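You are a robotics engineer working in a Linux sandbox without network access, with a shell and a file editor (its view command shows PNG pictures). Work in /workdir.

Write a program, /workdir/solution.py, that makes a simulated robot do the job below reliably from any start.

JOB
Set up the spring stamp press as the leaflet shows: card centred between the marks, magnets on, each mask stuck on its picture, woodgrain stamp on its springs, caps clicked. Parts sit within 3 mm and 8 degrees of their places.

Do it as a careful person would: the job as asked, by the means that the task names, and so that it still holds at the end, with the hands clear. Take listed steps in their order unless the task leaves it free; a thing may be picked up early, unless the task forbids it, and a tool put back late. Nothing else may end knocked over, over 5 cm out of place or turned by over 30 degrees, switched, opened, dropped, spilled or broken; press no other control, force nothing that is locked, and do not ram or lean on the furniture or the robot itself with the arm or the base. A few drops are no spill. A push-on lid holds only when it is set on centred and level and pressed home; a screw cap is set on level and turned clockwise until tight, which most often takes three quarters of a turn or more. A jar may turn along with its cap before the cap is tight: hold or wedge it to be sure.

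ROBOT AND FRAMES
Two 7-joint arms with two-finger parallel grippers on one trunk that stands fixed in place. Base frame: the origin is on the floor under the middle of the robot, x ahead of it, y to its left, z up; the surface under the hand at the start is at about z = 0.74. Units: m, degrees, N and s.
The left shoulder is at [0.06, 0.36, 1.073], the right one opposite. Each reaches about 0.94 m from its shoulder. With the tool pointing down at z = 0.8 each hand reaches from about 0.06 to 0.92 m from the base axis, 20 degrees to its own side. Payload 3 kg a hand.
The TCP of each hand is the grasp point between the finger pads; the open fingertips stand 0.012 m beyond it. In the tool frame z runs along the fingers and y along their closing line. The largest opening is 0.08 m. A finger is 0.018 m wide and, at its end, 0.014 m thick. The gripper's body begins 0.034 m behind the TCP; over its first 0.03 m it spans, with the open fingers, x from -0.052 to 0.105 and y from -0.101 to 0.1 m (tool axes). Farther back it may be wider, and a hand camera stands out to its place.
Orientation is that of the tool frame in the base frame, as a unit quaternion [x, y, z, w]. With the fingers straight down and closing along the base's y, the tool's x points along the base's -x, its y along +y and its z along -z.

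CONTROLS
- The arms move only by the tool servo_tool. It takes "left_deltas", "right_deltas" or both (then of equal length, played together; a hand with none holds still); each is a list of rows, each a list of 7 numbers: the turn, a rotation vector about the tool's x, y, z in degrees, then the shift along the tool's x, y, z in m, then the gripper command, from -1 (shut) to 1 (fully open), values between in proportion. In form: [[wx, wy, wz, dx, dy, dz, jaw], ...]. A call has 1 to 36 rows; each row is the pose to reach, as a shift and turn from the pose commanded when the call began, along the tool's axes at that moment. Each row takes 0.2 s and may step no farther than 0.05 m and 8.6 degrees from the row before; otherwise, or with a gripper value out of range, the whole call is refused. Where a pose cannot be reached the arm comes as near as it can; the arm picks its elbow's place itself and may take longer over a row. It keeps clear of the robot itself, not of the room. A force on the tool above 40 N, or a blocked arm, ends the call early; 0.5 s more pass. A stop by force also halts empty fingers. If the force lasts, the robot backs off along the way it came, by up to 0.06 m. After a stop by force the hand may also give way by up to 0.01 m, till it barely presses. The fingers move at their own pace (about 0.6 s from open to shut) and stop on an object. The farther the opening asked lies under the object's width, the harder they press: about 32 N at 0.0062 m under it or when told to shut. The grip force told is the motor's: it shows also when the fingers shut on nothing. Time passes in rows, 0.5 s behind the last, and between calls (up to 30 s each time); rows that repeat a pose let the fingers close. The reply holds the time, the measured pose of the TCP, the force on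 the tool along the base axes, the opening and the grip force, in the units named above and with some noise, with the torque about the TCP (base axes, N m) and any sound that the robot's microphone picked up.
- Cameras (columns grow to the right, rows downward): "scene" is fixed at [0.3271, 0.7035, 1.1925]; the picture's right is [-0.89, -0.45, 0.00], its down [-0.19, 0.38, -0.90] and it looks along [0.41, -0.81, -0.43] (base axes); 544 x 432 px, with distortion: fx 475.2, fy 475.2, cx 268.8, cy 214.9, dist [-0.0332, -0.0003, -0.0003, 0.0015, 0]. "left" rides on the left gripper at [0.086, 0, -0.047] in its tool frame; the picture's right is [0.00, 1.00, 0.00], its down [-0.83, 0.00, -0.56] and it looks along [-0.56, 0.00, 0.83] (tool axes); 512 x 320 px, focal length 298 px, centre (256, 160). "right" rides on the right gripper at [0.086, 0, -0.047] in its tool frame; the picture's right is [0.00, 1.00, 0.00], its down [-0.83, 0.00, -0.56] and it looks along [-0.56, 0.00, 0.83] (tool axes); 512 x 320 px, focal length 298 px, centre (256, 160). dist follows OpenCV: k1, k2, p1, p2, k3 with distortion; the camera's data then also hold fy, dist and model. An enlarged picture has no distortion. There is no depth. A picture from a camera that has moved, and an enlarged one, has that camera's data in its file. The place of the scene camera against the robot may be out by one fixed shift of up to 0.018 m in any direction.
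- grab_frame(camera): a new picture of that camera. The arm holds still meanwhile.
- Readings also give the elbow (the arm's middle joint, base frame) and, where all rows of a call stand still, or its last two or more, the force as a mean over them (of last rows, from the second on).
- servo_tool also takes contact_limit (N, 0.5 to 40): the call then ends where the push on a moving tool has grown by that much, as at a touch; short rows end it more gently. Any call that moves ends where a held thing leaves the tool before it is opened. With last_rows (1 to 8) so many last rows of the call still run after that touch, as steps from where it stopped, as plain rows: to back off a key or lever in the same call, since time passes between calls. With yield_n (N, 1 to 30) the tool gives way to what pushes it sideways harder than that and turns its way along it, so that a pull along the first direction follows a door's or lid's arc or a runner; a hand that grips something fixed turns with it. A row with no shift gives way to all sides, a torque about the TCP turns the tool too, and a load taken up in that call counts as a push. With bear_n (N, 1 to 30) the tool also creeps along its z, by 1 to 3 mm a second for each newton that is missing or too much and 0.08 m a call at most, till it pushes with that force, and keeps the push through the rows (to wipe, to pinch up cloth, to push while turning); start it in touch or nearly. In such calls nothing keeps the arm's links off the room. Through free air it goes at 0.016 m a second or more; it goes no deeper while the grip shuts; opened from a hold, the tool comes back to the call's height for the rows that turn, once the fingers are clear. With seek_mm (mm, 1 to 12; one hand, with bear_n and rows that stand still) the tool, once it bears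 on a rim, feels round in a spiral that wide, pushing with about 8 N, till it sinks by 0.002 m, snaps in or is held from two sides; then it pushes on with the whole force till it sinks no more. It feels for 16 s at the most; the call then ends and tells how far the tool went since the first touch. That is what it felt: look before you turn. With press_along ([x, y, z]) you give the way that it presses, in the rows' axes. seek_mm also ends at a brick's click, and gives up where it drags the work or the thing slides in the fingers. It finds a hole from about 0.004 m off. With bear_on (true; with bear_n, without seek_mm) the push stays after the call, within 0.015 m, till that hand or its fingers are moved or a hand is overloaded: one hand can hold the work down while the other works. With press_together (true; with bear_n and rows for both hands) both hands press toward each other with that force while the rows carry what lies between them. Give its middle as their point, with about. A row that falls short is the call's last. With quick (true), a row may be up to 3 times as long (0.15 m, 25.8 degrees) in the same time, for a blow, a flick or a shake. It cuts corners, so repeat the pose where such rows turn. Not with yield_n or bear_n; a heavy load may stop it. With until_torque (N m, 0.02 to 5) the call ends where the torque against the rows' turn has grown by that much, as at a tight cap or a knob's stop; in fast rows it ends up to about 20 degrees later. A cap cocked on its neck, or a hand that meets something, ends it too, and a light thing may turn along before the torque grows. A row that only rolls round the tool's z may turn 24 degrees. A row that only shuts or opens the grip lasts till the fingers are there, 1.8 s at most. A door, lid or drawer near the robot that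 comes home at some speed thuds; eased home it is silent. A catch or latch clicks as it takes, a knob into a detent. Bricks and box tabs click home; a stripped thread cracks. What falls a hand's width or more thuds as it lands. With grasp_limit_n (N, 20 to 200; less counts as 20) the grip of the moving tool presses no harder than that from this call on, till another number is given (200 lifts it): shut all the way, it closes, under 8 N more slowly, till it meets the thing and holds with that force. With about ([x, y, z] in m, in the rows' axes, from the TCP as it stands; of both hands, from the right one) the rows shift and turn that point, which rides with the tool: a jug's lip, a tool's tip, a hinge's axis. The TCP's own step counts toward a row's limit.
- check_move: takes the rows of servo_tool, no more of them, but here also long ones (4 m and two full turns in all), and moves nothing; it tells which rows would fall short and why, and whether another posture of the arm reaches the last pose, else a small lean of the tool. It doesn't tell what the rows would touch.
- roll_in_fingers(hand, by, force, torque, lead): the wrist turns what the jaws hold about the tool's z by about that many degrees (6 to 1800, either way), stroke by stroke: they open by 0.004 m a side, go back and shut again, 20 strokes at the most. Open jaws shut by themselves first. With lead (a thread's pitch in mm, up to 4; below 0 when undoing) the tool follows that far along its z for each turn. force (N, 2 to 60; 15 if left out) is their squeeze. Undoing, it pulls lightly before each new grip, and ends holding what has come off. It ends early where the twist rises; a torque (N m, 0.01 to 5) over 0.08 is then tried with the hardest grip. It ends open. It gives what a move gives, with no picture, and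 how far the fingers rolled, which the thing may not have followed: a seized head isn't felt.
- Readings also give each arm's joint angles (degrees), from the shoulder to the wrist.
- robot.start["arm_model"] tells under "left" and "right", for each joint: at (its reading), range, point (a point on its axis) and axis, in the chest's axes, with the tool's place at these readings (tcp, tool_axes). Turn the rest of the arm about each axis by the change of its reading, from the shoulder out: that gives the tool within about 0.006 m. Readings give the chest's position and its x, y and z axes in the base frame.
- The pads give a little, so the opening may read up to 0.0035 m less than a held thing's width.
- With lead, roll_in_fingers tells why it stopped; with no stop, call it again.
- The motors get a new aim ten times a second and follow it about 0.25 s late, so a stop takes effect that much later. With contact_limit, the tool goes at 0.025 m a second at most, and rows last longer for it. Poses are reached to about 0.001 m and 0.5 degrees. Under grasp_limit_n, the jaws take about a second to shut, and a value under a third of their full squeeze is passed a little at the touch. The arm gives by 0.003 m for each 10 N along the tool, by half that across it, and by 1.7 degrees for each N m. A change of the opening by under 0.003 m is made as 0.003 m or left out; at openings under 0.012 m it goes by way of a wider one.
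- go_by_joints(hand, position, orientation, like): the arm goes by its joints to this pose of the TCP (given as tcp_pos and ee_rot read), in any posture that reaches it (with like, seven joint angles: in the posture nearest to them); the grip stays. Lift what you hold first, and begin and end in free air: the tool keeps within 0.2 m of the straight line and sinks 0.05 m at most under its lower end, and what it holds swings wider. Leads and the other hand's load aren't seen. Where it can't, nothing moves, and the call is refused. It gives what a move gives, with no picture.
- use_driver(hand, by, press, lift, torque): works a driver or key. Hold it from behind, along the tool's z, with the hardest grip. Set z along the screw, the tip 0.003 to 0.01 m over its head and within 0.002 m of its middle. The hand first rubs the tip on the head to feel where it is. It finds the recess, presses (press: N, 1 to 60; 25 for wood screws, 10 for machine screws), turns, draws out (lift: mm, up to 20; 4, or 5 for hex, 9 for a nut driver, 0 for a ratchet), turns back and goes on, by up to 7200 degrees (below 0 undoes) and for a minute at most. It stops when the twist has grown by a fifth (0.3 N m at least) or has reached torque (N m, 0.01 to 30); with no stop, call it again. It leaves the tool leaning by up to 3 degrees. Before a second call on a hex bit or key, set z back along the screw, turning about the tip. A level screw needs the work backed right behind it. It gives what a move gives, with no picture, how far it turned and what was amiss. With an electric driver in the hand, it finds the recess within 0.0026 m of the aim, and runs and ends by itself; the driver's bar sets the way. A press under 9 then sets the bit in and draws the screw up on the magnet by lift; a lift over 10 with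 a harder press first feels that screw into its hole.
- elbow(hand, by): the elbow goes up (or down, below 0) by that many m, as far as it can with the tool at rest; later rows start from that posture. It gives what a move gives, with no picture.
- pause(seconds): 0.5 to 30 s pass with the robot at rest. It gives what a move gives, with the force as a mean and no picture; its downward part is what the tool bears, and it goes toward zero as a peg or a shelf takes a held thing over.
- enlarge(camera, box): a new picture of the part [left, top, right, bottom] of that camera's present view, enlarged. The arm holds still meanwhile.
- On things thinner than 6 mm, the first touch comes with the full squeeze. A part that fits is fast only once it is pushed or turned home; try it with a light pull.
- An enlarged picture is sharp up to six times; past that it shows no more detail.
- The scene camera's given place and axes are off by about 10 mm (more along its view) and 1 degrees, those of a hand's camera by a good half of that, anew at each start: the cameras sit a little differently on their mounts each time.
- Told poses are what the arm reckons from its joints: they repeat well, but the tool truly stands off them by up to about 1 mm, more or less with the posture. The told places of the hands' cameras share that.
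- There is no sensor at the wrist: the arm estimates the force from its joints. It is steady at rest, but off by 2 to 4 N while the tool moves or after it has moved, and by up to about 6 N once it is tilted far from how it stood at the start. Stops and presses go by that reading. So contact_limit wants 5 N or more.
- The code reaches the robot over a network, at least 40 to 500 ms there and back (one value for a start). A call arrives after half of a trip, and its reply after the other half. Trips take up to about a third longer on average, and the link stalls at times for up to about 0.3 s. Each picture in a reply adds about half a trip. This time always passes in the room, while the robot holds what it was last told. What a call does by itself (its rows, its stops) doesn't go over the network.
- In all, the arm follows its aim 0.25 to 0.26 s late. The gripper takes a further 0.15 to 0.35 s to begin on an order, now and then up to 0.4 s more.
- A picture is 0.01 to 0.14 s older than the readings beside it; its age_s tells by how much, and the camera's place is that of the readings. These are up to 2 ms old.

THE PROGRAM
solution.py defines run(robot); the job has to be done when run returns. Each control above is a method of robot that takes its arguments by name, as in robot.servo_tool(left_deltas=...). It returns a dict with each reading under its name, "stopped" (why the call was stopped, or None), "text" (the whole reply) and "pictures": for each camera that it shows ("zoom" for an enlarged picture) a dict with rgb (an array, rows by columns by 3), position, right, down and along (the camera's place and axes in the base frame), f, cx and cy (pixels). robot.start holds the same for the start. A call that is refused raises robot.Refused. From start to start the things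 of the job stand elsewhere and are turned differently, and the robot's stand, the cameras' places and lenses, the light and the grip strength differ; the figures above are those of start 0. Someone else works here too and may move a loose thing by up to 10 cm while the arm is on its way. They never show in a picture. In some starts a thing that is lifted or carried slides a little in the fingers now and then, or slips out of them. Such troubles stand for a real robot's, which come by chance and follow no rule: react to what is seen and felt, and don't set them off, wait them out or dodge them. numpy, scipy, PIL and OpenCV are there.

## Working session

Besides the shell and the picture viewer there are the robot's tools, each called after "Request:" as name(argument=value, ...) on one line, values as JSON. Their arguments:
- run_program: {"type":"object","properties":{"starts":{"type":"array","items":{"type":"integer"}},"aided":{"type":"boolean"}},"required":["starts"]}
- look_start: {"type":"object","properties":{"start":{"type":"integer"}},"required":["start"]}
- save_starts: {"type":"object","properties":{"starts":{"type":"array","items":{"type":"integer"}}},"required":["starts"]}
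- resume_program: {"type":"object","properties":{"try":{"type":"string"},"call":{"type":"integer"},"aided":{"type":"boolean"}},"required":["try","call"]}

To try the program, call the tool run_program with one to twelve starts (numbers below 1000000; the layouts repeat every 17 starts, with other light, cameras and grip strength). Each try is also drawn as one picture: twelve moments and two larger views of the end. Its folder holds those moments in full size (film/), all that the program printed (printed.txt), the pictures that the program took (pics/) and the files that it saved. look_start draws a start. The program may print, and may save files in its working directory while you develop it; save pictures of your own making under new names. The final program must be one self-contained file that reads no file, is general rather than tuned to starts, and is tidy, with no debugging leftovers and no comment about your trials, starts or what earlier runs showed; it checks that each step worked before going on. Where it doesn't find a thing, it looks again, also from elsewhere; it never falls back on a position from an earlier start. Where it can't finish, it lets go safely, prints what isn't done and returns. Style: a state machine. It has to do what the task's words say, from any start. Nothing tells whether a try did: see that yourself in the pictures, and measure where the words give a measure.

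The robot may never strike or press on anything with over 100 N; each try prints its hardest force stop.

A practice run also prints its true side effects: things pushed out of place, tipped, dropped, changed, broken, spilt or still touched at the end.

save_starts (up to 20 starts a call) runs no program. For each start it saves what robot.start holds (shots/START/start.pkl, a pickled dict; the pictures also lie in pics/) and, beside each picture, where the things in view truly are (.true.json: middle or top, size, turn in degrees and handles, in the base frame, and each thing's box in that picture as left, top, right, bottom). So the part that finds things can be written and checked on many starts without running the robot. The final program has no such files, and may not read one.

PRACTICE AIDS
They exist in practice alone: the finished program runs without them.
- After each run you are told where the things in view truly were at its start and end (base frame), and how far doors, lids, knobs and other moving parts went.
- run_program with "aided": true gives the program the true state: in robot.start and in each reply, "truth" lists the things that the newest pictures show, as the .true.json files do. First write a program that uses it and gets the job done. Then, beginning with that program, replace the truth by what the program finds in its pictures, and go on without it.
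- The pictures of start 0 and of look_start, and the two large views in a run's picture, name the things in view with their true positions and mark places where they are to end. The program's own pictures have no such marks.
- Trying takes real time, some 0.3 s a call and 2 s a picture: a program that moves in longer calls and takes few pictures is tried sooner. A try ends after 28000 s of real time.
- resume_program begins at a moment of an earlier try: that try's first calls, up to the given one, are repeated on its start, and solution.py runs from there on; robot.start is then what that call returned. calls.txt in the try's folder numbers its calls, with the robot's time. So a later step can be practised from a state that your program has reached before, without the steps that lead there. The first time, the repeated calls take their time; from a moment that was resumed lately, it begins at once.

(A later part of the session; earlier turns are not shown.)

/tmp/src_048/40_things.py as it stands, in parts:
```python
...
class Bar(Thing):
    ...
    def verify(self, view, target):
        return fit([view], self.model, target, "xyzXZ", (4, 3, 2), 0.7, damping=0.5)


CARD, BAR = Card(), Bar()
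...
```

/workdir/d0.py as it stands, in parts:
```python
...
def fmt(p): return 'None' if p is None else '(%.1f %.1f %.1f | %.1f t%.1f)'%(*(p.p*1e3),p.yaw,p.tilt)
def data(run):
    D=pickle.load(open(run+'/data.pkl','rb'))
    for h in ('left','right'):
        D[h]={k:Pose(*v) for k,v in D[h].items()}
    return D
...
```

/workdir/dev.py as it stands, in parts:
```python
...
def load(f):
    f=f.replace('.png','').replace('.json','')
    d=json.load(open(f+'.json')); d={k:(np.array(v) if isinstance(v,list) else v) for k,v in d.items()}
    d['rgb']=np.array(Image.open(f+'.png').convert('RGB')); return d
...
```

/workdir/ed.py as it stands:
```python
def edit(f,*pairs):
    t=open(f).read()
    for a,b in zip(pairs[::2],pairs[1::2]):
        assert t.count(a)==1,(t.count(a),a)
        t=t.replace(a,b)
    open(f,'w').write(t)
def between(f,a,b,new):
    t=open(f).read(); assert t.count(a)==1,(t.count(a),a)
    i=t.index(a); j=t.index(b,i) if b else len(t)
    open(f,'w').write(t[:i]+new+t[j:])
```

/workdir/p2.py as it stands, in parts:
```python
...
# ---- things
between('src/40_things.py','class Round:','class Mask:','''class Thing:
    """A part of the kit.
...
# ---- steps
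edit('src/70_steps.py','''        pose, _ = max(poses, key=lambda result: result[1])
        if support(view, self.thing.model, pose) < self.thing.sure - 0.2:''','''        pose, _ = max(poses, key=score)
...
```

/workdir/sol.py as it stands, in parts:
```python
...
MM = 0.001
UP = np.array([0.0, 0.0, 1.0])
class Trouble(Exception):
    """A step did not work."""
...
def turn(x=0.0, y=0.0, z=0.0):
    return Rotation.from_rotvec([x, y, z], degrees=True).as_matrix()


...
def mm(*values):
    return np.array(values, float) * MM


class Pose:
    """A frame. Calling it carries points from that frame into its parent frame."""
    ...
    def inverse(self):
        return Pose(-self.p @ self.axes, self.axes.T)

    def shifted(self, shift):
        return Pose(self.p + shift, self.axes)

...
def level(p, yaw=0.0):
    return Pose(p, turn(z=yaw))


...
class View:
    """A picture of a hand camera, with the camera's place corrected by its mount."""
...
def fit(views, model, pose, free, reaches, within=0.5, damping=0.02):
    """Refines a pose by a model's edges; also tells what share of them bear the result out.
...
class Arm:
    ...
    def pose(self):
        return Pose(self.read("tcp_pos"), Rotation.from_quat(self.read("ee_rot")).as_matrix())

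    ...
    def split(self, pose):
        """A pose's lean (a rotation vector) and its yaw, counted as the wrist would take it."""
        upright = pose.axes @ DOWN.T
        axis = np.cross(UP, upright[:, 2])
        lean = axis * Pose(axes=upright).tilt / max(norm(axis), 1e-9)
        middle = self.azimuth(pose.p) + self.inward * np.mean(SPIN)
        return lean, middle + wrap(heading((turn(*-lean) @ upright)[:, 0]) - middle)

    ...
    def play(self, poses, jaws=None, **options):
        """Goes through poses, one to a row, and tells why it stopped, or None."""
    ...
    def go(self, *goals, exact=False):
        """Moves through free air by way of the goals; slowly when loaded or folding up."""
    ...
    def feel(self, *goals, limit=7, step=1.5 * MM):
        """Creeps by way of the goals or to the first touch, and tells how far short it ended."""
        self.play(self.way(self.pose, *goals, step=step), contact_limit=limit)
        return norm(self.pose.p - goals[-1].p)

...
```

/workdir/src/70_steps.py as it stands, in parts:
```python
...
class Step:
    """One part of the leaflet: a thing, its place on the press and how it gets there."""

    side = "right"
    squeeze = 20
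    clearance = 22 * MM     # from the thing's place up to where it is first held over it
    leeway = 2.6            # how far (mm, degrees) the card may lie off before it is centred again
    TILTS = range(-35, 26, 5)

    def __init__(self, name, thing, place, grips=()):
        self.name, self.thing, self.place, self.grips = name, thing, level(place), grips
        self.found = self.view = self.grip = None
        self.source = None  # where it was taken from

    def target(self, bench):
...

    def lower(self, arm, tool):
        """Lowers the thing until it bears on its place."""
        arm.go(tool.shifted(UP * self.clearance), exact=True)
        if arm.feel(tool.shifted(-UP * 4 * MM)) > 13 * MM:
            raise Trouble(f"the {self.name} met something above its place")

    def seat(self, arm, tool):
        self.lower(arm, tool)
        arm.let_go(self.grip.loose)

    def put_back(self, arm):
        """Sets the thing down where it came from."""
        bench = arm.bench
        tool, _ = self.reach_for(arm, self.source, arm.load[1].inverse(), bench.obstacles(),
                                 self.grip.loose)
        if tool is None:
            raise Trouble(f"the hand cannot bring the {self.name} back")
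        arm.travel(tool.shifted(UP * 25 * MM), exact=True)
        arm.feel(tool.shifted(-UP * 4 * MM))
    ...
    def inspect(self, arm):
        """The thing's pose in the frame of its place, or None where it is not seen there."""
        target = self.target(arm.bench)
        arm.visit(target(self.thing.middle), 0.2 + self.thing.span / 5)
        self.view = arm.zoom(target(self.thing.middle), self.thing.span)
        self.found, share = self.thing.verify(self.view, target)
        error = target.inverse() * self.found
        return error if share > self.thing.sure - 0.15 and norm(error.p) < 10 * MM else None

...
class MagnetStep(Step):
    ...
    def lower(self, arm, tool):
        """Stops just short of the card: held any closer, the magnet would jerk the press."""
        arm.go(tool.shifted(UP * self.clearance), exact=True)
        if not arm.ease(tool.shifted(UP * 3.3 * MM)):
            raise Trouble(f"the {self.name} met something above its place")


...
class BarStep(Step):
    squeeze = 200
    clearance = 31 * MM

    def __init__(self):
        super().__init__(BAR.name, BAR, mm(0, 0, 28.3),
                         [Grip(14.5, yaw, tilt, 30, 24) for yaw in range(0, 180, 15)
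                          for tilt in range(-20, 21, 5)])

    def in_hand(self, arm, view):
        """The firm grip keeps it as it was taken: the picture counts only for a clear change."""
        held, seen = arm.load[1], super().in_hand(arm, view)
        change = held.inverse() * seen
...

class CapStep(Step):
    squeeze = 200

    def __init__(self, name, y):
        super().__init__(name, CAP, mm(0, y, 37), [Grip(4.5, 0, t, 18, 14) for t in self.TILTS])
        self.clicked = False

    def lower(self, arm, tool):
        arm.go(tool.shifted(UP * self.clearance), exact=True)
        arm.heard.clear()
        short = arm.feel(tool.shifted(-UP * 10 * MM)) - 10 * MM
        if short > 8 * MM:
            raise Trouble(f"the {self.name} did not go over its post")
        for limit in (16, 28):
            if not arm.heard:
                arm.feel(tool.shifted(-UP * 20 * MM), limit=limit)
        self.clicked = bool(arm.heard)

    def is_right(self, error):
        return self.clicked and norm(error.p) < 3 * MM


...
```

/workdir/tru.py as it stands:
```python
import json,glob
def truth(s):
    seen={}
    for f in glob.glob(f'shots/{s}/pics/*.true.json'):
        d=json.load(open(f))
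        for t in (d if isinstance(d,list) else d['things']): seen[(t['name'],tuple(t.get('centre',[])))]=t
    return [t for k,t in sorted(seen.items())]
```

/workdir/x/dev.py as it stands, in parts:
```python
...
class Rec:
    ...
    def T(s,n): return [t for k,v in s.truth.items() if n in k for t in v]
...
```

Request:
run_program(starts=[0,1,3,7,8,13], aided=true)

```text
start 0: the program ran to its end; ended at 374 s after 234 calls; force stops 0; side effects: none; picture: runs/049_start0/film.png
truly, at the start (base frame, m): spring stamp press middle [0.661, 0.039, 0.773], turned -93.0 degrees; stamped card panel middle [0.648, 0.239, 0.764], turned -120.0 degrees; blue maple mask middle [0.852, 0.18, 0.755], turned -123.0 degrees; blue birch mask middle [0.841, 0.291, 0.756], turned -57.0 degrees; blue beech mask middle [0.842, 0.243, 0.756], turned -72.0 degrees; blue large acorn mask middle [0.786, 0.263, 0.756], turned -97.0 degrees; blue small acorn mask middle [0.793, 0.204, 0.756], turned -72.0 degrees; woodgrain stamp bar middle [0.739, -0.128, 0.776], turned -84.0 degrees; coil spring middle [0.726, -0.242, 0.764], turned -68.0 degrees; red knob magnet middle [0.624, -0.283, 0.758], turned -68.0 degrees; coil spring middle [0.746, -0.293, 0.764], turned -68.0 degrees; red knob magnet middle [0.644, -0.333, 0.758], turned -68.0 degrees; yellow post cap middle [0.675, -0.262, 0.757], turned -68.0 degrees; yellow post cap middle [0.695, -0.313, 0.757], turned -68.0 degrees; acorn cut-out middle [0.705, 0.392, 0.769], turned -90.0 degrees; green beech leaf cut-out middle [0.775, 0.392, 0.787], turned -90.0 degrees
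truly, at the end (base frame, m): spring stamp press middle [0.659, 0.038, 0.773], turned -93.0 degrees; stamped card panel middle [0.648, 0.239, 0.764], turned -120.0 degrees; blue maple mask middle [0.852, 0.18, 0.755], turned -123.0 degrees; blue birch mask middle [0.841, 0.291, 0.756], turned -57.0 degrees; blue beech mask middle [0.842, 0.243, 0.756], turned -72.0 degrees; blue large acorn mask middle [0.786, 0.263, 0.756], turned -97.0 degrees; blue small acorn mask middle [0.793, 0.204, 0.756], turned -72.0 degrees; woodgrain stamp bar middle [0.659, 0.038, 0.8], turned -93.0 degrees; coil spring middle [0.759, 0.033, 0.768], turned 4.0 degrees; red knob magnet middle [0.624, -0.283, 0.758], turned -68.0 degrees; coil spring middle [0.559, 0.043, 0.768], turned -42.0 degrees; red knob magnet middle [0.644, -0.333, 0.758], turned -68.0 degrees; yellow post cap middle [0.675, -0.262, 0.757], turned -68.0 degrees; yellow post cap middle [0.695, -0.313, 0.757], turned -68.0 degrees; peg board middle [0.685, -0.288, 0.75], turned -68.0 degrees; acorn cut-out middle [0.635, 0.468, 0.769], turned -90.0 degrees
far spring: no grip on it is within reach and clear of its surroundings

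start 1: the program ran to its end; ended at 428 s after 274 calls; force stops 0; side effects: none; picture: runs/049_start1/film.png
truly, at the start (base frame, m): spring stamp press middle [0.607, -0.008, 0.773], turned -89.0 degrees; stamped card panel middle [0.517, 0.159, 0.764], turned -88.0 degrees; blue maple mask middle [0.722, 0.152, 0.756], turned -111.0 degrees; blue birch mask middle [0.727, 0.248, 0.756], turned -66.0 degrees; blue beech mask middle [0.72, 0.2, 0.756], turned -81.0 degrees; blue large acorn mask middle [0.668, 0.229, 0.756], turned -106.0 degrees; blue small acorn mask middle [0.666, 0.169, 0.756], turned -81.0 degrees; woodgrain stamp bar middle [0.669, -0.18, 0.776], turned -101.0 degrees; coil spring middle [0.702, -0.333, 0.764], turned -101.0 degrees; red knob magnet middle [0.6, -0.295, 0.758], turned 72.0 degrees; coil spring middle [0.692, -0.386, 0.764], turned -101.0 degrees; red knob magnet middle [0.584, -0.365, 0.758], turned -101.0 degrees; yellow post cap middle [0.648, -0.322, 0.757], turned -101.0 degrees; yellow post cap middle [0.638, -0.375, 0.757], turned -101.0 degrees; card rest middle [0.527, 0.159, 0.752], turned -88.0 degrees; stamp rest middle [0.669, -0.18, 0.75], turned -101.0 degrees
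truly, at the end (base frame, m): spring stamp press middle [0.656, -0.001, 0.773], turned -89.0 degrees; stamped card panel middle [0.517, 0.159, 0.764], turned -88.0 degrees; blue maple mask middle [0.722, 0.152, 0.756], turned -111.0 degrees; blue birch mask middle [0.727, 0.248, 0.756], turned -66.0 degrees; blue beech mask middle [0.72, 0.2, 0.756], turned -81.0 degrees; blue large acorn mask middle [0.668, 0.229, 0.756], turned -106.0 degrees; blue small acorn mask middle [0.666, 0.169, 0.756], turned -81.0 degrees; woodgrain stamp bar middle [0.657, 0.0, 0.8], turned -89.0 degrees; coil spring middle [0.757, 0.002, 0.768], turned -101.0 degrees; red knob magnet middle [0.6, -0.295, 0.758], turned 72.0 degrees; coil spring middle [0.556, -0.002, 0.768], turned -73.0 degrees; red knob magnet middle [0.584, -0.365, 0.758], turned -101.0 degrees; yellow post cap middle [0.648, -0.322, 0.757], turned -101.0 degrees; yellow post cap middle [0.638, -0.375, 0.757], turned -101.0 degrees; peg board middle [0.643, -0.349, 0.75], turned -101.0 degrees; acorn cut-out middle [0.605, 0.342, 0.769], turned -90.0 degrees
far spring: the press is no longer where it was
far spring: no grip on it is within reach and clear of its surroundings

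start 3: the program ran to its end; ended at 486 s after 237 calls; force stops 0; side effects: none; picture: runs/049_start3/film.png
truly, at the start (base frame, m): spring stamp press middle [0.66, 0.022, 0.773], turned -96.0 degrees; stamped card panel middle [0.583, 0.214, 0.764], turned -67.0 degrees; blue maple mask middle [0.823, 0.18, 0.756], turned -115.0 degrees; blue birch mask middle [0.834, 0.275, 0.756], turned -70.0 degrees; blue beech mask middle [0.824, 0.228, 0.756], turned -85.0 degrees; blue large acorn mask middle [0.774, 0.26, 0.756], turned -110.0 degrees; blue small acorn mask middle [0.768, 0.2, 0.756], turned -85.0 degrees; woodgrain stamp bar middle [0.697, -0.134, 0.776], turned -91.0 degrees; coil spring middle [0.793, -0.284, 0.764], turned -95.0 degrees; red knob magnet middle [0.719, -0.221, 0.758], turned -123.0 degrees; coil spring middle [0.782, -0.327, 0.764], turned -123.0 degrees; red knob magnet middle [0.69, -0.267, 0.758], turned -123.0 degrees; yellow post cap middle [0.765, -0.252, 0.757], turned -123.0 degrees; yellow post cap middle [0.717, -0.295, 0.757], turned -122.0 degrees; stamp rest middle [0.697, -0.134, 0.75], turned -91.0 degrees; peg board middle [0.751, -0.274, 0.75], turned -123.0 degrees
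truly, at the end (base frame, m): spring stamp press middle [0.661, 0.023, 0.773], turned -94.0 degrees; stamped card panel middle [0.583, 0.214, 0.764], turned -67.0 degrees; blue maple mask middle [0.823, 0.18, 0.756], turned -115.0 degrees; blue birch mask middle [0.834, 0.275, 0.756], turned -70.0 degrees; blue beech mask middle [0.824, 0.228, 0.756], turned -85.0 degrees; blue large acorn mask middle [0.774, 0.26, 0.756], turned -110.0 degrees; blue small acorn mask middle [0.768, 0.2, 0.756], turned -85.0 degrees; woodgrain stamp bar middle [0.66, 0.023, 0.8], turned -94.0 degrees; coil spring middle [0.561, 0.031, 0.768], turned -70.0 degrees; red knob magnet middle [0.719, -0.221, 0.758], turned -123.0 degrees; coil spring middle [0.76, 0.016, 0.768], turned -128.0 degrees; red knob magnet middle [0.69, -0.267, 0.758], turned -123.0 degrees; yellow post cap middle [0.765, -0.252, 0.757], turned -123.0 degrees; yellow post cap middle [0.717, -0.295, 0.757], turned -122.0 degrees; peg board middle [0.751, -0.274, 0.75], turned -123.0 degrees; stamp rest middle [0.697, -0.134, 0.75], turned -91.0 degrees
far spring: no grip on it is within reach and clear of its surroundings

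start 7: the program ran to its end; ended at 410 s after 209 calls; force stops 0; side effects: none; picture: runs/049_start7/film.png
truly, at the start (base frame, m): spring stamp press middle [0.662, 0.02, 0.773], turned -93.0 degrees; stamped card panel middle [0.535, 0.229, 0.764], turned -69.0 degrees; blue maple mask middle [0.776, 0.177, 0.756], turned -128.0 degrees; blue birch mask middle [0.809, 0.268, 0.756], turned -83.0 degrees; blue beech mask middle [0.789, 0.224, 0.756], turned -98.0 degrees; blue large acorn mask middle [0.748, 0.266, 0.756], turned -123.0 degrees; blue small acorn mask middle [0.728, 0.21, 0.756], turned -98.0 degrees; woodgrain stamp bar middle [0.688, -0.141, 0.776], turned -93.0 degrees; coil spring middle [0.681, -0.237, 0.764], turned -78.0 degrees; red knob magnet middle [0.573, -0.26, 0.758], turned -78.0 degrees; coil spring middle [0.692, -0.29, 0.764], turned -78.0 degrees; red knob magnet middle [0.585, -0.313, 0.758], turned -78.0 degrees; yellow post cap middle [0.627, -0.248, 0.757], turned -78.0 degrees; yellow post cap middle [0.628, -0.32, 0.757], turned 13.0 degrees; green beech leaf cut-out middle [0.725, 0.392, 0.787], turned -90.0 degrees; acorn cut-out middle [0.655, 0.392, 0.769], turned -90.0 degrees
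truly, at the end (base frame, m): spring stamp press middle [0.661, 0.022, 0.773], turned -92.0 degrees; stamped card panel middle [0.535, 0.229, 0.764], turned -69.0 degrees; blue maple mask middle [0.776, 0.177, 0.756], turned -128.0 degrees; blue birch mask middle [0.809, 0.268, 0.756], turned -83.0 degrees; blue beech mask middle [0.789, 0.224, 0.756], turned -98.0 degrees; blue large acorn mask middle [0.748, 0.266, 0.756], turned -123.0 degrees; blue small acorn mask middle [0.728, 0.21, 0.756], turned -98.0 degrees; woodgrain stamp bar middle [0.66, 0.022, 0.8], turned -92.0 degrees; coil spring middle [0.761, 0.019, 0.768], turned -110.0 degrees; red knob magnet middle [0.573, -0.26, 0.758], turned -78.0 degrees; coil spring middle [0.561, 0.026, 0.768], turned -48.0 degrees; red knob magnet middle [0.585, -0.313, 0.758], turned -78.0 degrees; yellow post cap middle [0.627, -0.248, 0.757], turned -78.0 degrees; yellow post cap middle [0.628, -0.32, 0.757], turned 13.0 degrees; peg board middle [0.633, -0.275, 0.75], turned -78.0 degrees; acorn cut-out middle [0.585, 0.468, 0.769], turned -90.0 degrees
far spring: no grip on it is within reach and clear of its surroundings

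start 8: the program ran to its end; ended at 426 s after 264 calls; force stops 0; side effects: none; picture: runs/049_start8/film.png
truly, at the start (base frame, m): spring stamp press middle [0.753, 0.024, 0.773], turned -91.0 degrees; stamped card panel middle [0.668, 0.23, 0.764], turned -98.0 degrees; blue maple mask middle [0.827, 0.202, 0.756], turned -116.0 degrees; blue birch mask middle [0.842, 0.313, 0.755], turned -99.0 degrees; blue beech mask middle [0.83, 0.25, 0.756], turned -86.0 degrees; blue large acorn mask middle [0.781, 0.284, 0.756], turned -111.0 degrees; blue small acorn mask middle [0.773, 0.224, 0.756], turned -86.0 degrees; woodgrain stamp bar middle [0.738, -0.132, 0.776], turned -83.0 degrees; coil spring middle [0.808, -0.251, 0.764], turned -65.0 degrees; red knob magnet middle [0.708, -0.297, 0.758], turned -65.0 degrees; coil spring middle [0.841, -0.311, 0.764], turned 79.0 degrees; red knob magnet middle [0.73, -0.346, 0.758], turned -65.0 degrees; yellow post cap middle [0.758, -0.274, 0.757], turned -65.0 degrees; yellow post cap middle [0.78, -0.323, 0.757], turned -65.0 degrees; acorn cut-out middle [0.705, 0.392, 0.769], turned -90.0 degrees; green beech leaf cut-out middle [0.775, 0.392, 0.787], turned -90.0 degrees
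truly, at the end (base frame, m): spring stamp press middle [0.682, 0.075, 0.773], turned -90.0 degrees; stamped card panel middle [0.668, 0.23, 0.764], turned -98.0 degrees; blue maple mask middle [0.827, 0.202, 0.756], turned -116.0 degrees; blue birch mask middle [0.842, 0.313, 0.755], turned -99.0 degrees; blue beech mask middle [0.83, 0.25, 0.756], turned -86.0 degrees; blue large acorn mask middle [0.781, 0.284, 0.756], turned -111.0 degrees; blue small acorn mask middle [0.773, 0.224, 0.756], turned -86.0 degrees; woodgrain stamp bar middle [0.681, 0.076, 0.8], turned -90.0 degrees; coil spring middle [0.582, 0.076, 0.768], turned -49.0 degrees; red knob magnet middle [0.708, -0.297, 0.758], turned -65.0 degrees; coil spring middle [0.782, 0.075, 0.768], turned 138.0 degrees; red knob magnet middle [0.73, -0.346, 0.758], turned -65.0 degrees; yellow post cap middle [0.758, -0.274, 0.757], turned -65.0 degrees; yellow post cap middle [0.78, -0.323, 0.757], turned -65.0 degrees; peg board middle [0.769, -0.299, 0.75], turned -65.0 degrees; acorn cut-out middle [0.635, 0.468, 0.769], turned -90.0 degrees
far spring: the press is no longer where it was
far spring: no grip on it is within reach and clear of its surroundings

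start 13: the program ran to its end; ended at 786 s after 383 calls; force stops 0; side effects: sp stamp is still touched; picture: runs/049_start13/film.png
truly, at the start (base frame, m): spring stamp press middle [0.757, 0.022, 0.773], turned -83.0 degrees; stamped card panel middle [0.609, 0.216, 0.764], turned -100.0 degrees; blue maple mask middle [0.858, 0.189, 0.756], turned -101.0 degrees; blue birch mask middle [0.847, 0.285, 0.756], turned -56.0 degrees; blue beech mask middle [0.848, 0.236, 0.756], turned -71.0 degrees; blue large acorn mask middle [0.792, 0.256, 0.756], turned -96.0 degrees; blue small acorn mask middle [0.804, 0.206, 0.755], turned -154.0 degrees; woodgrain stamp bar middle [0.742, -0.147, 0.776], turned -91.0 degrees; coil spring middle [0.765, -0.25, 0.764], turned -100.0 degrees; red knob magnet middle [0.657, -0.231, 0.758], turned -100.0 degrees; coil spring middle [0.774, -0.292, 0.764], turned -160.0 degrees; red knob magnet middle [0.641, -0.269, 0.758], turned -76.0 degrees; yellow post cap middle [0.704, -0.228, 0.757], turned -2.0 degrees; yellow post cap middle [0.702, -0.294, 0.757], turned -100.0 degrees; peg board middle [0.707, -0.267, 0.75], turned -100.0 degrees; stamp rest middle [0.742, -0.147, 0.75], turned -91.0 degrees
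truly, at the end (base frame, m): spring stamp press middle [0.708, 0.017, 0.773], turned -85.0 degrees; stamped card panel middle [0.609, 0.216, 0.764], turned -100.0 degrees; blue maple mask middle [0.858, 0.189, 0.756], turned -101.0 degrees; blue birch mask middle [0.847, 0.285, 0.756], turned -56.0 degrees; blue beech mask middle [0.848, 0.236, 0.756], turned -71.0 degrees; blue large acorn mask middle [0.792, 0.256, 0.756], turned -96.0 degrees; blue small acorn mask middle [0.804, 0.206, 0.755], turned -154.0 degrees; woodgrain stamp bar middle [0.708, 0.017, 0.8], turned -85.0 degrees; coil spring middle [0.608, 0.008, 0.768], turned -97.0 degrees; red knob magnet middle [0.657, -0.231, 0.758], turned -100.0 degrees; coil spring middle [0.808, 0.025, 0.768], turned 160.0 degrees; red knob magnet middle [0.641, -0.269, 0.758], turned -76.0 degrees; yellow post cap middle [0.704, -0.228, 0.757], turned -2.0 degrees; yellow post cap middle [0.702, -0.294, 0.757], turned -100.0 degrees; stamp rest middle [0.742, -0.147, 0.75], turned -91.0 degrees; card rest middle [0.619, 0.214, 0.752], turned -100.0 degrees
far spring: no grip on it is within reach and clear of its surroundings
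```

```bash
cd /workdir; for s in 0 1 3 7 8 13; do echo "# $s"; sed 's/| press (\(.*\) 0.0 | \(.*\) t0.0) (.*) err/| \1 \2 e/' runs/049_start$s/bar.txt | cut -c1-125 | head -14; done; tail -22 runs/049_start13/log.txt | cut -c1-190
```

```text
# 0
-0.0 -0.0 y0.0 : 0.6 | 0.0 0.1 -0.0 e(-1.3 0.8 -0.6 y0.0 t0/0)
-0.5 -0.9 y0.0 : 0.4 | 0.2 -0.1 -0.0 e(-0.8 -0.0 -0.9 y0.6 t0/0)
-0.7 -1.3 y0.0 : 0.8 | -0.2 0.0 0.0 e(-0.2 0.7 -0.5 y0.1 t0/0)
0.6 -1.9 y0.0 : 1.5 | 0.3 -0.5 0.0 e(-0.8 0.2 -0.2 y0.0 t0/1)
2.3 -0.9 y0.0 : 1.9 | 0.3 -0.1 -0.0 e(-1.0 0.8 -0.5 y-0.1 t0/1)
1.6 2.6 y0.0 : 18.4 -17.1 17.9 -15.5 4.4 | 0.1 1.2 0.2 e(-1.1 0.4 -0.3 y-0.2 t0/0)
0.0 -0.0 y-1.2 : 0.8 | 0.2 0.1 0.0 e(-0.3 -0.1 -0.2 y-0.9 t0/0)
0.3 0.5 y-0.6 : 0.6 | -0.2 0.2 -0.0 e(-0.5 0.6 -1.0 y-0.9 t0/0)
0.1 -0.9 y-1.8 : 0.4 | -0.1 -0.3 -0.0 e(-0.9 0.5 -0.3 y-1.7 t0/0)
1.1 0.5 y1.2 : 22.1 -18.9 13.7 -12.6 11.8 -11.6 | 0.3 -1.6 -0.0 e(-0.5 0.2 -0.8 y-0.9 t0/7)
0.6 1.4 y-0.6 : 7.0 -4.8 4.2 | 0.0 -0.2 0.0 e(-0.6 0.2 -0.9 y-1.0 t0/2)
-1.1 -1.5 y-1.8 : 1.9 | -0.0 -0.2 -0.1 e(-0.8 0.3 -0.5 y-1.0 t0/1)
# 1
0.0 -0.0 y0.0 : 0.2 | -0.0 0.3 -0.0 e(1.1 -0.4 -1.5 y0.0 t0/0)
0.0 1.0 y0.0 : 0.7 | 0.0 -0.1 -0.0 e(0.4 0.1 -0.8 y-0.2 t0/0)
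-1.2 0.9 y0.0 : 0.7 | 0.0 0.1 0.0 e(0.9 -0.5 -1.6 y-0.3 t0/1)
-2.0 0.2 y0.0 : 1.2 | -0.1 -0.0 -0.0 e(0.5 -0.2 -1.3 y-0.3 t0/1)
-2.5 -0.3 y0.0 : 15.9 -14.1 13.7 -11.9 11.6 -11.1 | -0.2 -0.0 0.1 e(0.6 -0.1 -1.5 y-2.2 t0/6)
-1.0 -2.8 y0.0 : 20.4 -20.1 19.9 -19.1 16.4 -14.4 | -0.0 -1.1 0.1 e(0.8 -1.0 -1.0 y-0.2 t0/3)
0.0 -0.0 y-1.2 : 0.7 | 0.4 0.0 -0.0 e(0.6 -0.7 -1.2 y-1.2 t0/0)
0.5 -0.4 y-0.6 : 0.9 | -0.1 -0.1 -0.0 e(1.3 -0.4 -0.5 y-1.0 t0/0)
0.7 -0.5 y-1.8 : 1.4 | -0.2 -0.1 0.0 e(0.9 -0.2 -1.2 y-2.0 t0/1)
0.1 -1.2 y1.2 : 21.9 -21.5 21.6 -21.5 21.5 -21.5 | 0.2 0.1 -0.0 e(0.4 -0.1 -0.4 y-1.7 t0/0)
-0.6 1.4 y0.6 : 21.7 -21.6 21.6 -21.6 21.6 -21.6 | -0.1 0.1 -0.0 e(0.5 -0.0 -0.7 y-2.1 t0/0)
-1.7 -0.6 y1.8 : 21.7 -21.7 21.7 -21.6 21.6 -21.6 | -0.2 -0.2 0.0 e(0.8 -0.4 -1.2 y-2.6 t0/0)
# 3
0.0 0.0 y0.0 : 0.7 | -0.2 -0.1 -0.0 e(-0.5 0.2 -0.2 y0.1 t0/0)
-1.0 -0.2 y0.0 : 0.8 | 0.2 0.1 -0.0 e(-0.5 0.2 -0.7 y0.3 t0/1)
-1.5 0.1 y0.0 : 9.8 -7.5 1.8 | -0.8 0.3 0.2 e(0.1 0.6 -0.3 y-0.8 t0/1)
-0.5 -1.9 y0.0 : 15.8 -12.9 0.9 | -0.1 -2.1 0.1 e(0.1 -0.2 -0.8 y-0.8 t0/2)
1.4 -2.1 y0.0 : 11.4 -9.7 1.5 | 0.6 -1.7 0.1 e(-0.6 0.1 -1.3 y-0.3 t0/3)
0.4 3.0 y0.0 : 21.9 -20.1 16.7 -14.2 9.3 -7.2 | -0.3 2.8 0.5 e(-0.0 -0.1 -0.6 y-0.2 t1/1)
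0.0 -0.0 y1.2 : 22.2 -20.2 1.1 | -0.1 0.1 0.0 e(-0.8 -0.2 -0.3 y0.4 t0/1)
-0.6 0.1 y0.6 : 0.4 | 0.0 -0.1 -0.0 e(0.2 0.1 -0.9 y0.5 t0/0)
0.5 -0.8 y1.8 : 0.4 | 0.0 -0.0 0.0 e(-0.7 -0.0 -0.8 y0.5 t0/0)
0.4 1.1 y-1.2 : 22.2 -19.6 2.1 | -0.1 -0.1 -0.0 e(-0.1 0.2 -0.8 y-0.9 t0/1)
0.1 -1.5 y-0.6 : 1.4 | 0.3 -0.1 -0.0 e(-0.6 -0.2 -0.8 y-0.9 t0/0)
1.7 -0.6 y-1.8 : 1.2 | -0.5 -0.1 0.0 e(-0.6 0.3 -0.7 y-1.5 t0/0)
# 7
0.0 0.0 y0.0 : 0.3 | -0.1 -0.1 0.0 e(-0.3 1.2 -0.6 y0.4 t0/0)
-0.4 -0.9 y0.0 : 0.8 | -0.1 -0.2 -0.0 e(0.1 1.5 0.6 y0.1 t0/0)
0.6 -1.4 y0.0 : 2.2 | 0.2 0.1 0.0 e(-0.5 0.9 -0.5 y0.1 t0/2)
-0.5 1.9 y0.0 : 16.4 -14.4 8.4 -6.2 2.5 | -0.8 0.8 0.3 e(0.6 1.4 0.6 y-0.0 t0/2)
2.5 -0.2 y0.0 : 1.2 | 0.2 -0.0 0.0 e(-0.1 0.9 0.6 y-0.3 t0/1)
-0.8 -2.9 y0.0 : 13.5 -10.8 2.4 | -1.0 -4.0 0.3 e(-1.0 0.6 0.2 y-0.7 t0/2)
0.0 0.0 y-1.2 : 0.7 | -0.1 0.1 -0.1 e(-0.1 1.3 0.6 y-1.3 t0/0)
-0.6 -0.2 y-0.6 : 1.0 | -0.0 0.2 0.0 e(-0.4 0.7 1.0 y-1.3 t0/1)
0.4 0.8 y-1.8 : 0.6 | 0.1 0.0 0.0 e(-0.6 0.6 0.7 y-1.3 t0/0)
-1.2 -0.1 y1.2 : 22.4 -20.7 12.3 -12.0 12.1 -11.9 | -0.3 1.9 0.0 e(-0.8 0.6 0.6 y-1.6 t0/7)
1.0 -1.1 y0.6 : 13.4 -11.0 1.6 | 0.0 -0.3 0.0 e(0.1 0.8 0.3 y0.8 t0/1)
1.5 1.0 y-1.8 : 22.5 -19.8 0.7 | 0.0 0.1 0.0 e(0.1 1.0 0.4 y-1.2 t0/0)
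# 8
0.0 0.0 y0.0 : 0.2 | -0.0 -0.2 0.0 e(0.5 -0.0 -0.9 y-0.1 t0/0)
-0.9 -0.5 y0.0 : 1.3 | -0.1 -0.1 0.0 e(0.8 -0.3 -0.0 y-0.1 t0/0)
1.5 0.1 y0.0 : 0.2 | 0.1 0.0 -0.0 e(0.9 -0.4 -0.5 y-0.1 t0/0)
0.8 1.8 y0.0 : 0.6 | -0.1 0.1 0.0 e(0.4 -0.3 -0.2 y-0.1 t0/0)
1.1 2.3 y0.0 : 0.9 | 0.3 0.0 -0.0 e(0.4 0.3 -1.1 y-0.1 t0/0)
-2.0 -2.3 y0.0 : 22.0 -20.4 4.9 | -0.3 -0.2 0.0 e(1.0 -0.2 -0.6 y-0.2 t0/2)
-0.0 0.0 y1.2 : 15.2 -12.7 2.0 | -0.3 0.4 0.4 e(0.8 -0.1 -0.0 y-0.1 t0/2)
0.2 0.6 y0.6 : 1.6 | 0.0 0.0 -0.0 e(0.9 0.0 -0.6 y0.4 t0/1)
0.5 -0.7 y-1.8 : 22.1 -19.7 0.4 | -0.0 -0.2 -0.0 e(0.8 -0.6 -0.2 y-1.0 t0/1)
0.0 -1.2 y-1.2 : 12.6 -10.5 0.8 | 0.5 -2.0 -0.1 e(-0.1 0.3 -0.1 y-0.6 t0/0)
0.9 1.2 y-0.6 : 1.0 | -0.1 -0.0 0.0 e(0.9 -0.6 -0.9 y-0.9 t0/0)
-1.4 1.2 y-1.8 : 1.9 | -0.3 -0.0 0.0 e(1.0 -0.3 -0.1 y-1.7 t0/1)
# 13
0.0 -0.0 y0.0 : 0.6 | 0.1 0.1 -0.0 e(-0.4 0.3 0.1 y-0.2 t0/0)
0.2 -1.0 y0.0 : 0.7 | -0.1 -0.1 0.0 e(-0.7 -0.6 -0.8 y-0.2 t0/0)
-1.4 -0.6 y0.0 : 1.3 | -0.0 -0.2 -0.0 e(-0.5 -0.1 0.2 y-0.5 t0/1)
0.2 2.0 y0.0 : 16.6 -14.3 4.2 | -0.1 0.9 0.1 e(-0.8 -0.4 -0.4 y-0.5 t0/2)
1.7 1.8 y0.0 : 18.6 -15.4 4.7 | -0.1 0.5 0.1 e(-0.5 0.1 -0.3 y-0.2 t0/2)
-1.7 2.5 y0.0 : 20.4 -18.8 18.5 -15.9 8.3 -5.5 | -1.3 1.4 0.1 e(-0.0 0.5 -0.7 y-0.1 t0/3)
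0.0 -0.0 y1.2 : 1.2 | 0.1 -0.1 0.0 e(0.2 0.2 -0.1 y0.3 t0/0)
0.4 -0.4 y-0.6 : 0.8 | 0.0 0.1 -0.0 e(-0.1 -0.5 -0.1 y0.1 t0/1)
0.9 -0.3 y1.8 : 22.3 -20.0 17.2 -14.8 3.0 | 0.3 -0.2 -0.0 e(-0.2 0.2 -0.5 y2.2 t0/3)
-0.8 -0.8 y1.2 : 17.9 -15.7 1.5 | -0.4 -2.2 -0.4 e(-0.8 -0.4 0.2 y1.6 t0/1)
1.4 0.5 y0.6 : 0.7 | 0.2 0.1 -0.0 e(-0.2 0.2 -0.2 y0.5 t0/0)
-1.7 -0.7 y-1.8 : 20.4 -20.7 15.0 -13.4 12.0 -11.7 | 0.6 -4.4 -0.4 e(-0.6 -0.1 0.0 y-0.4 t0/7)
0.0 0.0 y0.0 : 0.6 | 0.0 -0.3 -0.0 e(-0.1 1.2 7.0 y-0.6 t0/0)
0.4 0.9 y0.0 : 7.5 -7.5 7.5 -7.6 7.5 -7.4 | -0.1 0.0 0.0 e(0.0 0.9 6.6 y-0.1 t0/0)
 636 #315     feel short 26.7  [4.9, 0.0, -1.7]
 643 #317     feel short 7.5  [0.2, -1.0, 1.6]
 648 #319     feel short 7.8  [0.6, -0.4, 0.9]
 661 #325     feel short 7.6  [1.7, -0.2, 0.8]
 666 #327     feel short 7.6  [1.3, 0.5, 0.8]
 670 #329     feel short 7.6  [0.9, 0.0, 0.5]
 682 #336     feel short 29.8  [1.0, -1.6, 0.3]
 688 #338     feel short 27.4  [3.1, -0.5, 0.2]
 694 #340     feel short 7.8  [-0.7, -5.0, 1.9]
 708 #348     feel short 21.0  [-0.3, -0.9, -0.8]
 714 #350     feel short 9.6  [-1.2, -0.5, -0.2]
 719 #352     feel short 7.8  [-0.3, -0.9, 0.1]
 731 #359     feel short 26.8  [-0.3, -0.9, 0.5]
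 738 #361     feel short 7.8  [0.2, -2.4, 0.7]
 743 #363     feel short 7.7  [0.1, -3.0, 0.7]
 756 #370     feel short 12.9  [-0.4, -3.4, -1.3]
 762 #372     feel short 8.7  [0.7, -4.1, -0.1]
 767 #374     feel short 7.8  [1.0, -3.6, 0.3]
 778 #381     feel short 28.8  [0.3, -2.9, -0.4]
 786 #383     feel short 7.7  [-0.1, -1.5, 0.5]
 786 #383 GUARD
 786 #383 END real 900 ['stamp bar'] card 222.3/-15 mag 429.4 462.7
```

```bash
cd /workdir; grep -n "held\|!!\|STOP\|pick (" runs/049_start13/log.txt | tail -8 | cut -c1-200; cat > t64.py <<'E'
from d0 import *
import glob
class A: pass
rows=[]; ims=[]
for d in sorted(glob.glob('runs/04[4-9]_*/data.pkl')):
    D=pickle.load(open(d,'rb'))
    for e in D['log']:
        if 'mount' not in e or e['tag']!='carry:stamp bar' or not e['load']: continue
        v=View(e['pic'],Pose(*e['mount']),Pose(*e['tool']),e['fingers']); T=[t for t in e['truth'] or [] if 'stamp bar' in t['name']]
        if T: rows.append((d[5:-9],e,T[0]))
pickle.dump(rows,open('/tmp/barrows.pkl','wb')); print(len(rows))
E
python3 t64.py
```

```text
9: 203 #102   pick (774.3 -291.2 747.1 | 0.0 t0.0) err(9.3 -41.2 -0.9 y0.0 t0/0) op 0.0132 hand yaw 60 tilt 25 
10: 207 #104   held (0.1 0.0 -0.2 | -0.0 t0.1) err(0.8 0.6 -0.7 y0.0 t0/0) op 0.0132 conf (-0.0 -0.2 0.0 | -0.1 t0.0) 1.00
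14: 244 #124   pick (764.8 -249.1 747.7 | 0.0 t0.0) err(-0.2 -0.1 -30.3 y0.0 t0/1) op 0.0132 hand yaw 30 tilt 10 
15: 248 #126   held (-0.4 -0.1 -0.2 | -0.0 t0.3) err(-0.1 0.2 -0.6 y0.0 t0/0) op 0.0132 conf (0.1 -0.0 0.0 | -0.1 t0.0) 0.90
19: 283 #145   pick (741.0 -146.5 760.0 | 88.6 t0.3) err(-1.0 -0.6 -30.5 y179.6 t0/0) op 0.0292 hand yaw 14 tilt 0 
20: 286 #147   held (0.4 0.6 0.6 | -0.1 t0.3) err(-0.2 0.5 -0.1 y-0.2 t0/0) op 0.0292 conf (-0.1 0.0 0.0 | -0.1 t0.0) 0.98
44: 497 #250   pick (714.4 18.9 783.9 | -85.0 t0.7) err(-0.6 0.7 -30.6 y-0.0 t1/1) op 0.0292 hand yaw 35 tilt 0 
45: 499 #252   held (-0.1 -0.3 0.3 | 0.1 t0.2) err(-0.2 0.8 -0.8 y-0.0 t0/1) op 0.0292 conf (-0.1 0.3 0.0 | -0.0 t0.0) 0.86
12
```

```bash
cd /workdir; sed -n 38,47p runs/049_start13/log.txt | cut -c1-170; grep -h "check" runs/049_start{0,1,3,7,8}/log.txt | grep -v "t0.0) err\|None" | cut -c1-110| tail; for s in 0 1 3 7 8; do tail -4 runs/049_start$s/log.txt | cut -c1-120; done
```

```text
 442 #221     feel short 0.7  [-0.2, -1.8, 2.0]
 452 #227     feel short 20.4  [1.1, 0.3, 0.9]
 458 #229     feel short 15.0  [4.4, 1.5, -1.0]
 463 #231     feel short 12.0  [4.4, -0.2, 0.6]
 478 #238     feel short 0.4  [0.9, -1.7, 2.1]
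 485 #244   check (-0.4 -2.1 3.8 | -0.1 t0.6) err(-2.3 0.2 3.0 y0.1 t1/0) card None press (714.7 17.9 755.4 | -84.8 t0.0) -> pick
 497 #250   pick (714.4 18.9 783.9 | -85.0 t0.7) err(-0.6 0.7 -30.6 y-0.0 t1/1) op 0.0292 hand yaw 35 tilt 0 
 499 #252   held (-0.1 -0.3 0.3 | 0.1 t0.2) err(-0.2 0.8 -0.8 y-0.0 t0/1) op 0.0292 conf (-0.1 0.3 0.0 | -0.0 t0.0) 0.86
 506 #254     feel short 0.6  [0.6, -0.6, -0.1]
 516 #259     feel short 7.5  [-0.2, -0.8, 1.1]
 354 #220     feel short 1.9  [-0.5, -3.1, 1.1]
 364 #226     feel short 0.4  [-1.1, -1.5, 1.2]
 370 #232   check (-0.2 0.5 -0.8 | 0.2 t0.3) err(-0.0 0.4 -1.4 y0.3 t0/0) card None press (658.5 38.2 755.5 | -92.9 t0.0
 374 #234 END real 425 [] card 201.3/-27 mag 515.1 566.8
 413 #265     feel short 18.7  [4.8, 1.1, -3.3]
 419 #267     feel short 2.6  [0.4, -0.4, -1.0]
 425 #273   check (-0.3 0.4 0.9 | 0.1 t0.1) err(-0.2 -0.8 0.2 y0.3 t0/0) card None press (656.4 -1.1 755.5 | -88.8 t0.0)
 428 #274 END real 504 [] card 211.9/1 mag 432.2 495.0
 467 #228     feel short 13.4  [-3.4, 0.6, -1.5]
 473 #230     feel short 2.3  [0.9, -0.3, 1.1]
 481 #236   check (0.0 -0.1 0.1 | 0.1 t0.3) err(0.0 0.5 -0.7 y-0.3 t0/0) card None press (660.2 23.5 755.4 | -94.4 t0.0)
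 486 #237 END real 499 [] card 206.3/27 mag 411.7 443.9
 393 #200     feel short 14.7  [2.4, 1.5, 0.8]
 399 #202     feel short 0.9  [1.7, 1.7, 0.9]
 406 #208   check (0.1 -0.5 0.3 | 0.2 t0.1) err(-0.5 1.1 0.0 y0.1 t0/0) card None press (660.0 23.2 756.0 | -92.1 t0.0) 
 410 #209 END real 455 [] card 242.3/23 mag 436.4 490.7
 412 #255     feel short 9.9  [-2.9, 0.3, -2.0]
 417 #257     feel short 2.3  [0.9, -1.9, 1.7]
 423 #263   check (-0.3 -1.1 1.1 | 0.1 t0.1) err(-1.0 0.2 0.5 y0.2 t0/0) card None press (681.1 75.9 755.6 | -89.9 t0.0)
 426 #264 END real 464 [] card 155.6/-8 mag 503.2 555.7
```

```bash
cd /workdir; python3 - <<'E'
from ed import *
between('src/70_steps.py','''    def lower(self, arm, tool):
        """Its holes fit the posts closely''','''class CapStep''','''    def lower(self, arm, tool):
        """Its holes fit the posts closely, so where it catches it is wiggled on."""
        arm.go(tool.shifted(UP * self.clearance), exact=True)
        short = arm.feel(tool)
        for _ in range(3):
            if short > 3 * MM:
                low = np.array([*tool.p[:2], arm.pose.p[2] - 2 * MM])
                arm.play([Pose(low + turn(z=72 * row) @ mm(1.5, 0, 0), turn(z=twist) @ tool.axes)
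                          for row, twist in enumerate((1, 1, 0, -1, -1, 0, 1, 1, 0, -1, 0))])
                short = arm.feel(tool)
        if short > 9 * MM:
            raise Trouble("the stamp bar did not go over the posts")

    def is_right(self, error):
        return norm(error.p) < 6 * MM and error.tilt < 3.5 and abs(error.yaw) < 2


''')
edit('src/40_things.py','''        return fit([view], self.model, target, "xyzXZ", (4, 3, 2), 0.7, damping=0.5)
''','''        """It may lie on its springs, or askew on a post's tip."""
        flat = fit([view], self.model, target, "xyzXZ", (4, 3, 2), 0.7, damping=0.5)
        askew = fit([view], self.model, target, "xyzXYZ", (8, 5, 3, 2), 0.7, damping=0.2)
        return askew if askew[1] > flat[1] + 0.08 and askew[0].tilt > 4 else flat
''')
edit('src/70_steps.py','''share > self.thing.sure - 0.15 and norm(error.p) < 10 * MM else None''','''share > self.thing.sure - 0.15 and norm(error.p) < self.stray else None''',
'''    leeway = 2.6 ''','''    stray = 10 * MM         # how far from its place the thing still counts as found there
    leeway = 2.6 ''',
'''    clearance = 31 * MM
''','''    clearance = 31 * MM
    stray = 25 * MM
''')
E
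./build; cat > t65.py <<'E'
from d0 import *
import glob
for d in sorted(glob.glob('runs/04[1-9]_*/data.pkl')):
    D=pickle.load(open(d,'rb'))
    for e in D['log']:
        if 'mount' not in e or e['tag']!='check:stamp bar': continue
        v=View(e['pic'],Pose(*e['mount']),Pose(*e['tool']),e['fingers']); T=[t for t in e['truth'] or [] if 'stamp bar' in t['name']]
        tgt=Pose(*e['press'])*level(mm(0,0,28.3))
        flat = fit([v], BAR.model, tgt, "xyzXZ", (4, 3, 2), 0.7, damping=0.5); ask=fit([v], BAR.model, tgt, "xyzXYZ", (8, 5, 3, 2), 0.7, damping=0.2)
        print(d[5:-9],T and (T[0]['centre'][2],T[0].get('tilt')),fmt(tgt.inverse()*flat[0]),round(flat[1],2),fmt(tgt.inverse()*ask[0]),round(ask[1],2))
E
python3 t65.py
```

```text
048_start0 (0.8, 0) (-0.3 1.1 -0.9 | -0.4 t0.3) 0.65 (-0.4 1.0 -0.8 | -0.4 t0.6) 0.65
048_start1 (0.811, 8) (1.9 -0.4 11.9 | 0.4 t5.0) 0.37 (1.1 -0.4 11.4 | 0.1 t8.6) 0.49
048_start1 (0.811, 8) (1.6 -0.4 9.5 | 0.9 t3.5) 0.29 (0.9 0.0 11.3 | 0.1 t8.7) 0.47
048_start1 (0.811, 8) (1.9 -0.2 11.6 | 0.4 t4.6) 0.36 (1.5 -0.2 11.3 | 0.1 t8.1) 0.46
048_start1 (0.811, 8) (1.9 -0.2 11.3 | 0.9 t4.4) 0.33 (1.0 -0.1 11.4 | 0.1 t8.6) 0.47
048_start15 (0.8, 0) (-0.3 -0.5 0.4 | -0.4 t0.0) 0.69 (-0.3 -0.5 0.4 | -0.4 t0.0) 0.69
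048_start2 (0.8, 0) (0.8 -0.8 0.9 | -0.0 t0.0) 0.68 (0.7 -0.8 0.9 | -0.0 t0.2) 0.69
048_start3 (0.8, 0) (-0.0 -0.2 -0.7 | -0.2 t0.5) 0.51 (-0.3 -0.3 -1.0 | -0.3 t1.6) 0.58
049_start0 (0.8, 0) (-0.2 0.5 -0.8 | 0.2 t0.3) 0.97 (-0.3 0.5 -0.7 | 0.2 t0.6) 0.97
049_start1 (0.8, 0) (-0.3 0.4 0.9 | 0.1 t0.1) 0.91 (-0.2 0.4 1.2 | 0.1 t0.7) 0.86
049_start13 (0.8, 0) (-0.4 -2.1 3.8 | -0.1 t0.6) 0.67 (-0.6 -2.1 3.8 | -0.2 t1.4) 0.67
049_start3 (0.8, 0) (0.0 -0.1 0.1 | 0.1 t0.3) 0.89 (-0.1 -0.2 -0.0 | 0.1 t0.7) 0.92
049_start7 (0.8, 0) (0.1 -0.5 0.3 | 0.2 t0.1) 0.98 (0.1 -0.5 0.2 | 0.2 t0.3) 0.98
049_start8 (0.8, 0) (-0.3 -1.1 1.1 | 0.1 t0.1) 0.83 (-0.3 -1.1 1.2 | 0.1 t0.2) 0.85
```

```bash
cd /workdir; cat > t66.py <<'E'
import glob,re,numpy as np
rows=[]
for d in sorted(glob.glob('runs/048_*')):
    try: taps=[l.split() for l in open(d+'/taps.txt')]
    except: continue
    shorts={}; cur=None
    for l in open(d+'/log.txt'):
        m=re.search(r'find:(\w+) .*mask',l)
        if m: cur=m.group(1)[:5]
        if 'find:far spring' in l: cur=None
        m=re.search(r'feel short ([\d.]+)',l)
        if m and cur and float(m.group(1))>1.5: shorts.setdefault(cur,[]).append(float(m.group(1)))
    for t in taps:
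        if t[1]==t[2]: print(d[9:],t[1],shorts.get(t[1]),' '.join(t[3:]))
E
python3 t66.py
```

```text
start1 maple [2.6] .10 .13 .11 t0 o17 7 6 1 1 1 1 1 1 1 1 1 1 .1 => 1
start1 beech [3.9] .14 .15 t0 o17 6 1 1 1 1 1 1 1 1 1 1 1 .1 => 1
start1 birch [3.1] 16 .15 t0 o17 7 1 1 1 1 1 1 1 1 1 1 1 .1 => 1
start1 small [3.3] .19 .18 t0 o9 6 1 1 1 1 1 .1 => 1
start1 large [3.9] .20 .21 t0 o15 10 7 1 1 1 1 .1 => 1
start12 maple [3.1] .1 .1 t0 o17 1 1 1 1 1 1 1 1 1 1 1 1 .1 => 1
start12 beech [3.9] .1 .1 t0 o17 1 1 1 1 1 1 1 1 1 1 1 1 .1 => 0
start12 birch [1.9] 1 .1 .1 t0 o17 1 1 1 1 1 1 1 1 1 1 1 1 .1 => 1
start12 small [3.7] .20 .23 t0 o9 13 16 8 1 1 1 .1 => 1
start12 large [3.1, 6.3] .23 .28 t0 o15 11 1 1 1 1 1 .1 => 1
start13 maple [2.2] .12 .15 t5 o17 15 14 14 15 14 16 15 15 16 17 16 15 .19 => 20
start13 maple [2.2] .16 .15 t5 o17 17 19 19 20 19 19 17 14 25 20 24 22 .22 => 21
start15 maple [6.6] .1 .1 .1 t0 o17 1 1 1 1 1 1 1 1 1 1 1 1 .1 => 1
start15 beech [3.2] .14 .15 t0 o17 6 5 1 1 1 1 1 1 1 1 1 1 .1 => 0
start15 birch None 1 .1 .1 t0 o17 1 1 1 1 1 1 1 1 1 1 1 1 .1 => 0
start15 small [2.8] .18 .19 t0 o9 6 1 1 1 1 1 .1 => 1
start15 large [1.7] 22 .24 .19 t0 o15 8 1 1 1 1 1 .1 => 1
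start3 maple [2.9] .16 .14 t0 o17 6 1 1 1 1 1 1 1 1 1 1 1 .1 => 1
start3 beech [3.3] .18 .15 t0 o17 9 1 1 1 1 1 1 1 1 1 1 1 .1 => 1
start3 birch [3.0] .18 .28 .20 t0 o17 9 1 1 1 1 1 1 1 1 1 1 1 .1 => 1
start3 small [3.1] .27 .21 t0 o9 12 1 1 1 1 1 .1 => 1
start3 large [2.5] .1 .1 .1 t0 o15 1 1 1 1 1 1 .1 => 1
start4 maple [3.0] .11 .10 t0 o17 5 1 1 1 1 1 1 1 1 1 1 1 .1 => 1
start4 beech [3.2] .14 .13 .12 t0 o17 8 8 6 1 1 1 1 1 1 1 1 1 .1 => 1
start4 birch [3.4] .1 .1 t0 o17 1 5 7 11 6 1 1 1 1 1 1 1 .1 => 0
start4 small [3.4] .40 .39 t0 o9 35 23 29 24 27 25 .25 => 33
start6 maple [3.2] .13 .14 t0 o17 8 5 7 9 6 8 7 1 4 7 10 9 .10 => 15
start6 maple [3.2] .14 .17 .13 t0 o17 8 7 7 9 7 9 7 1 1 1 1 1 .1 => 1
start6 beech [2.9] .18 .17 .17 t0 o17 9 10 8 1 1 1 1 1 1 1 1 1 .1 => 0
start7 maple [3.3] .1 .1 t0 o17 1 1 1 1 1 1 1 1 1 1 1 1 .1 => 1
start8 maple [3.3] .11 .10 t0 o17 4 1 1 1 1 1 1 1 1 1 1 1 .1 => 1
start8 beech [3.5] .15 .13 t0 o17 8 9 6 1 1 1 1 1 1 1 1 1 .1 => 0
start8 birch [2.7] .1 .1 .1 t0 o17 1 1 1 1 1 1 1 1 1 1 1 6 .15 => 21
start9 maple [4.0] .13 .17 t10 o17 7 9 4 1 1 1 1 1 1 1 1 1 .1 => 1
start9 beech [3.1] .1 .1 t0 o17 1 1 1 1 1 1 1 1 1 1 1 1 .1 => 1
start9 birch [2.1] 21 .19 t0 o17 5 8 20 24 23 24 23 21 24 23 24 22 .30 => 27
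start9 small [3.8] .27 .27 .27 t0 o9 9 1 1 1 1 1 .1 => 1
```

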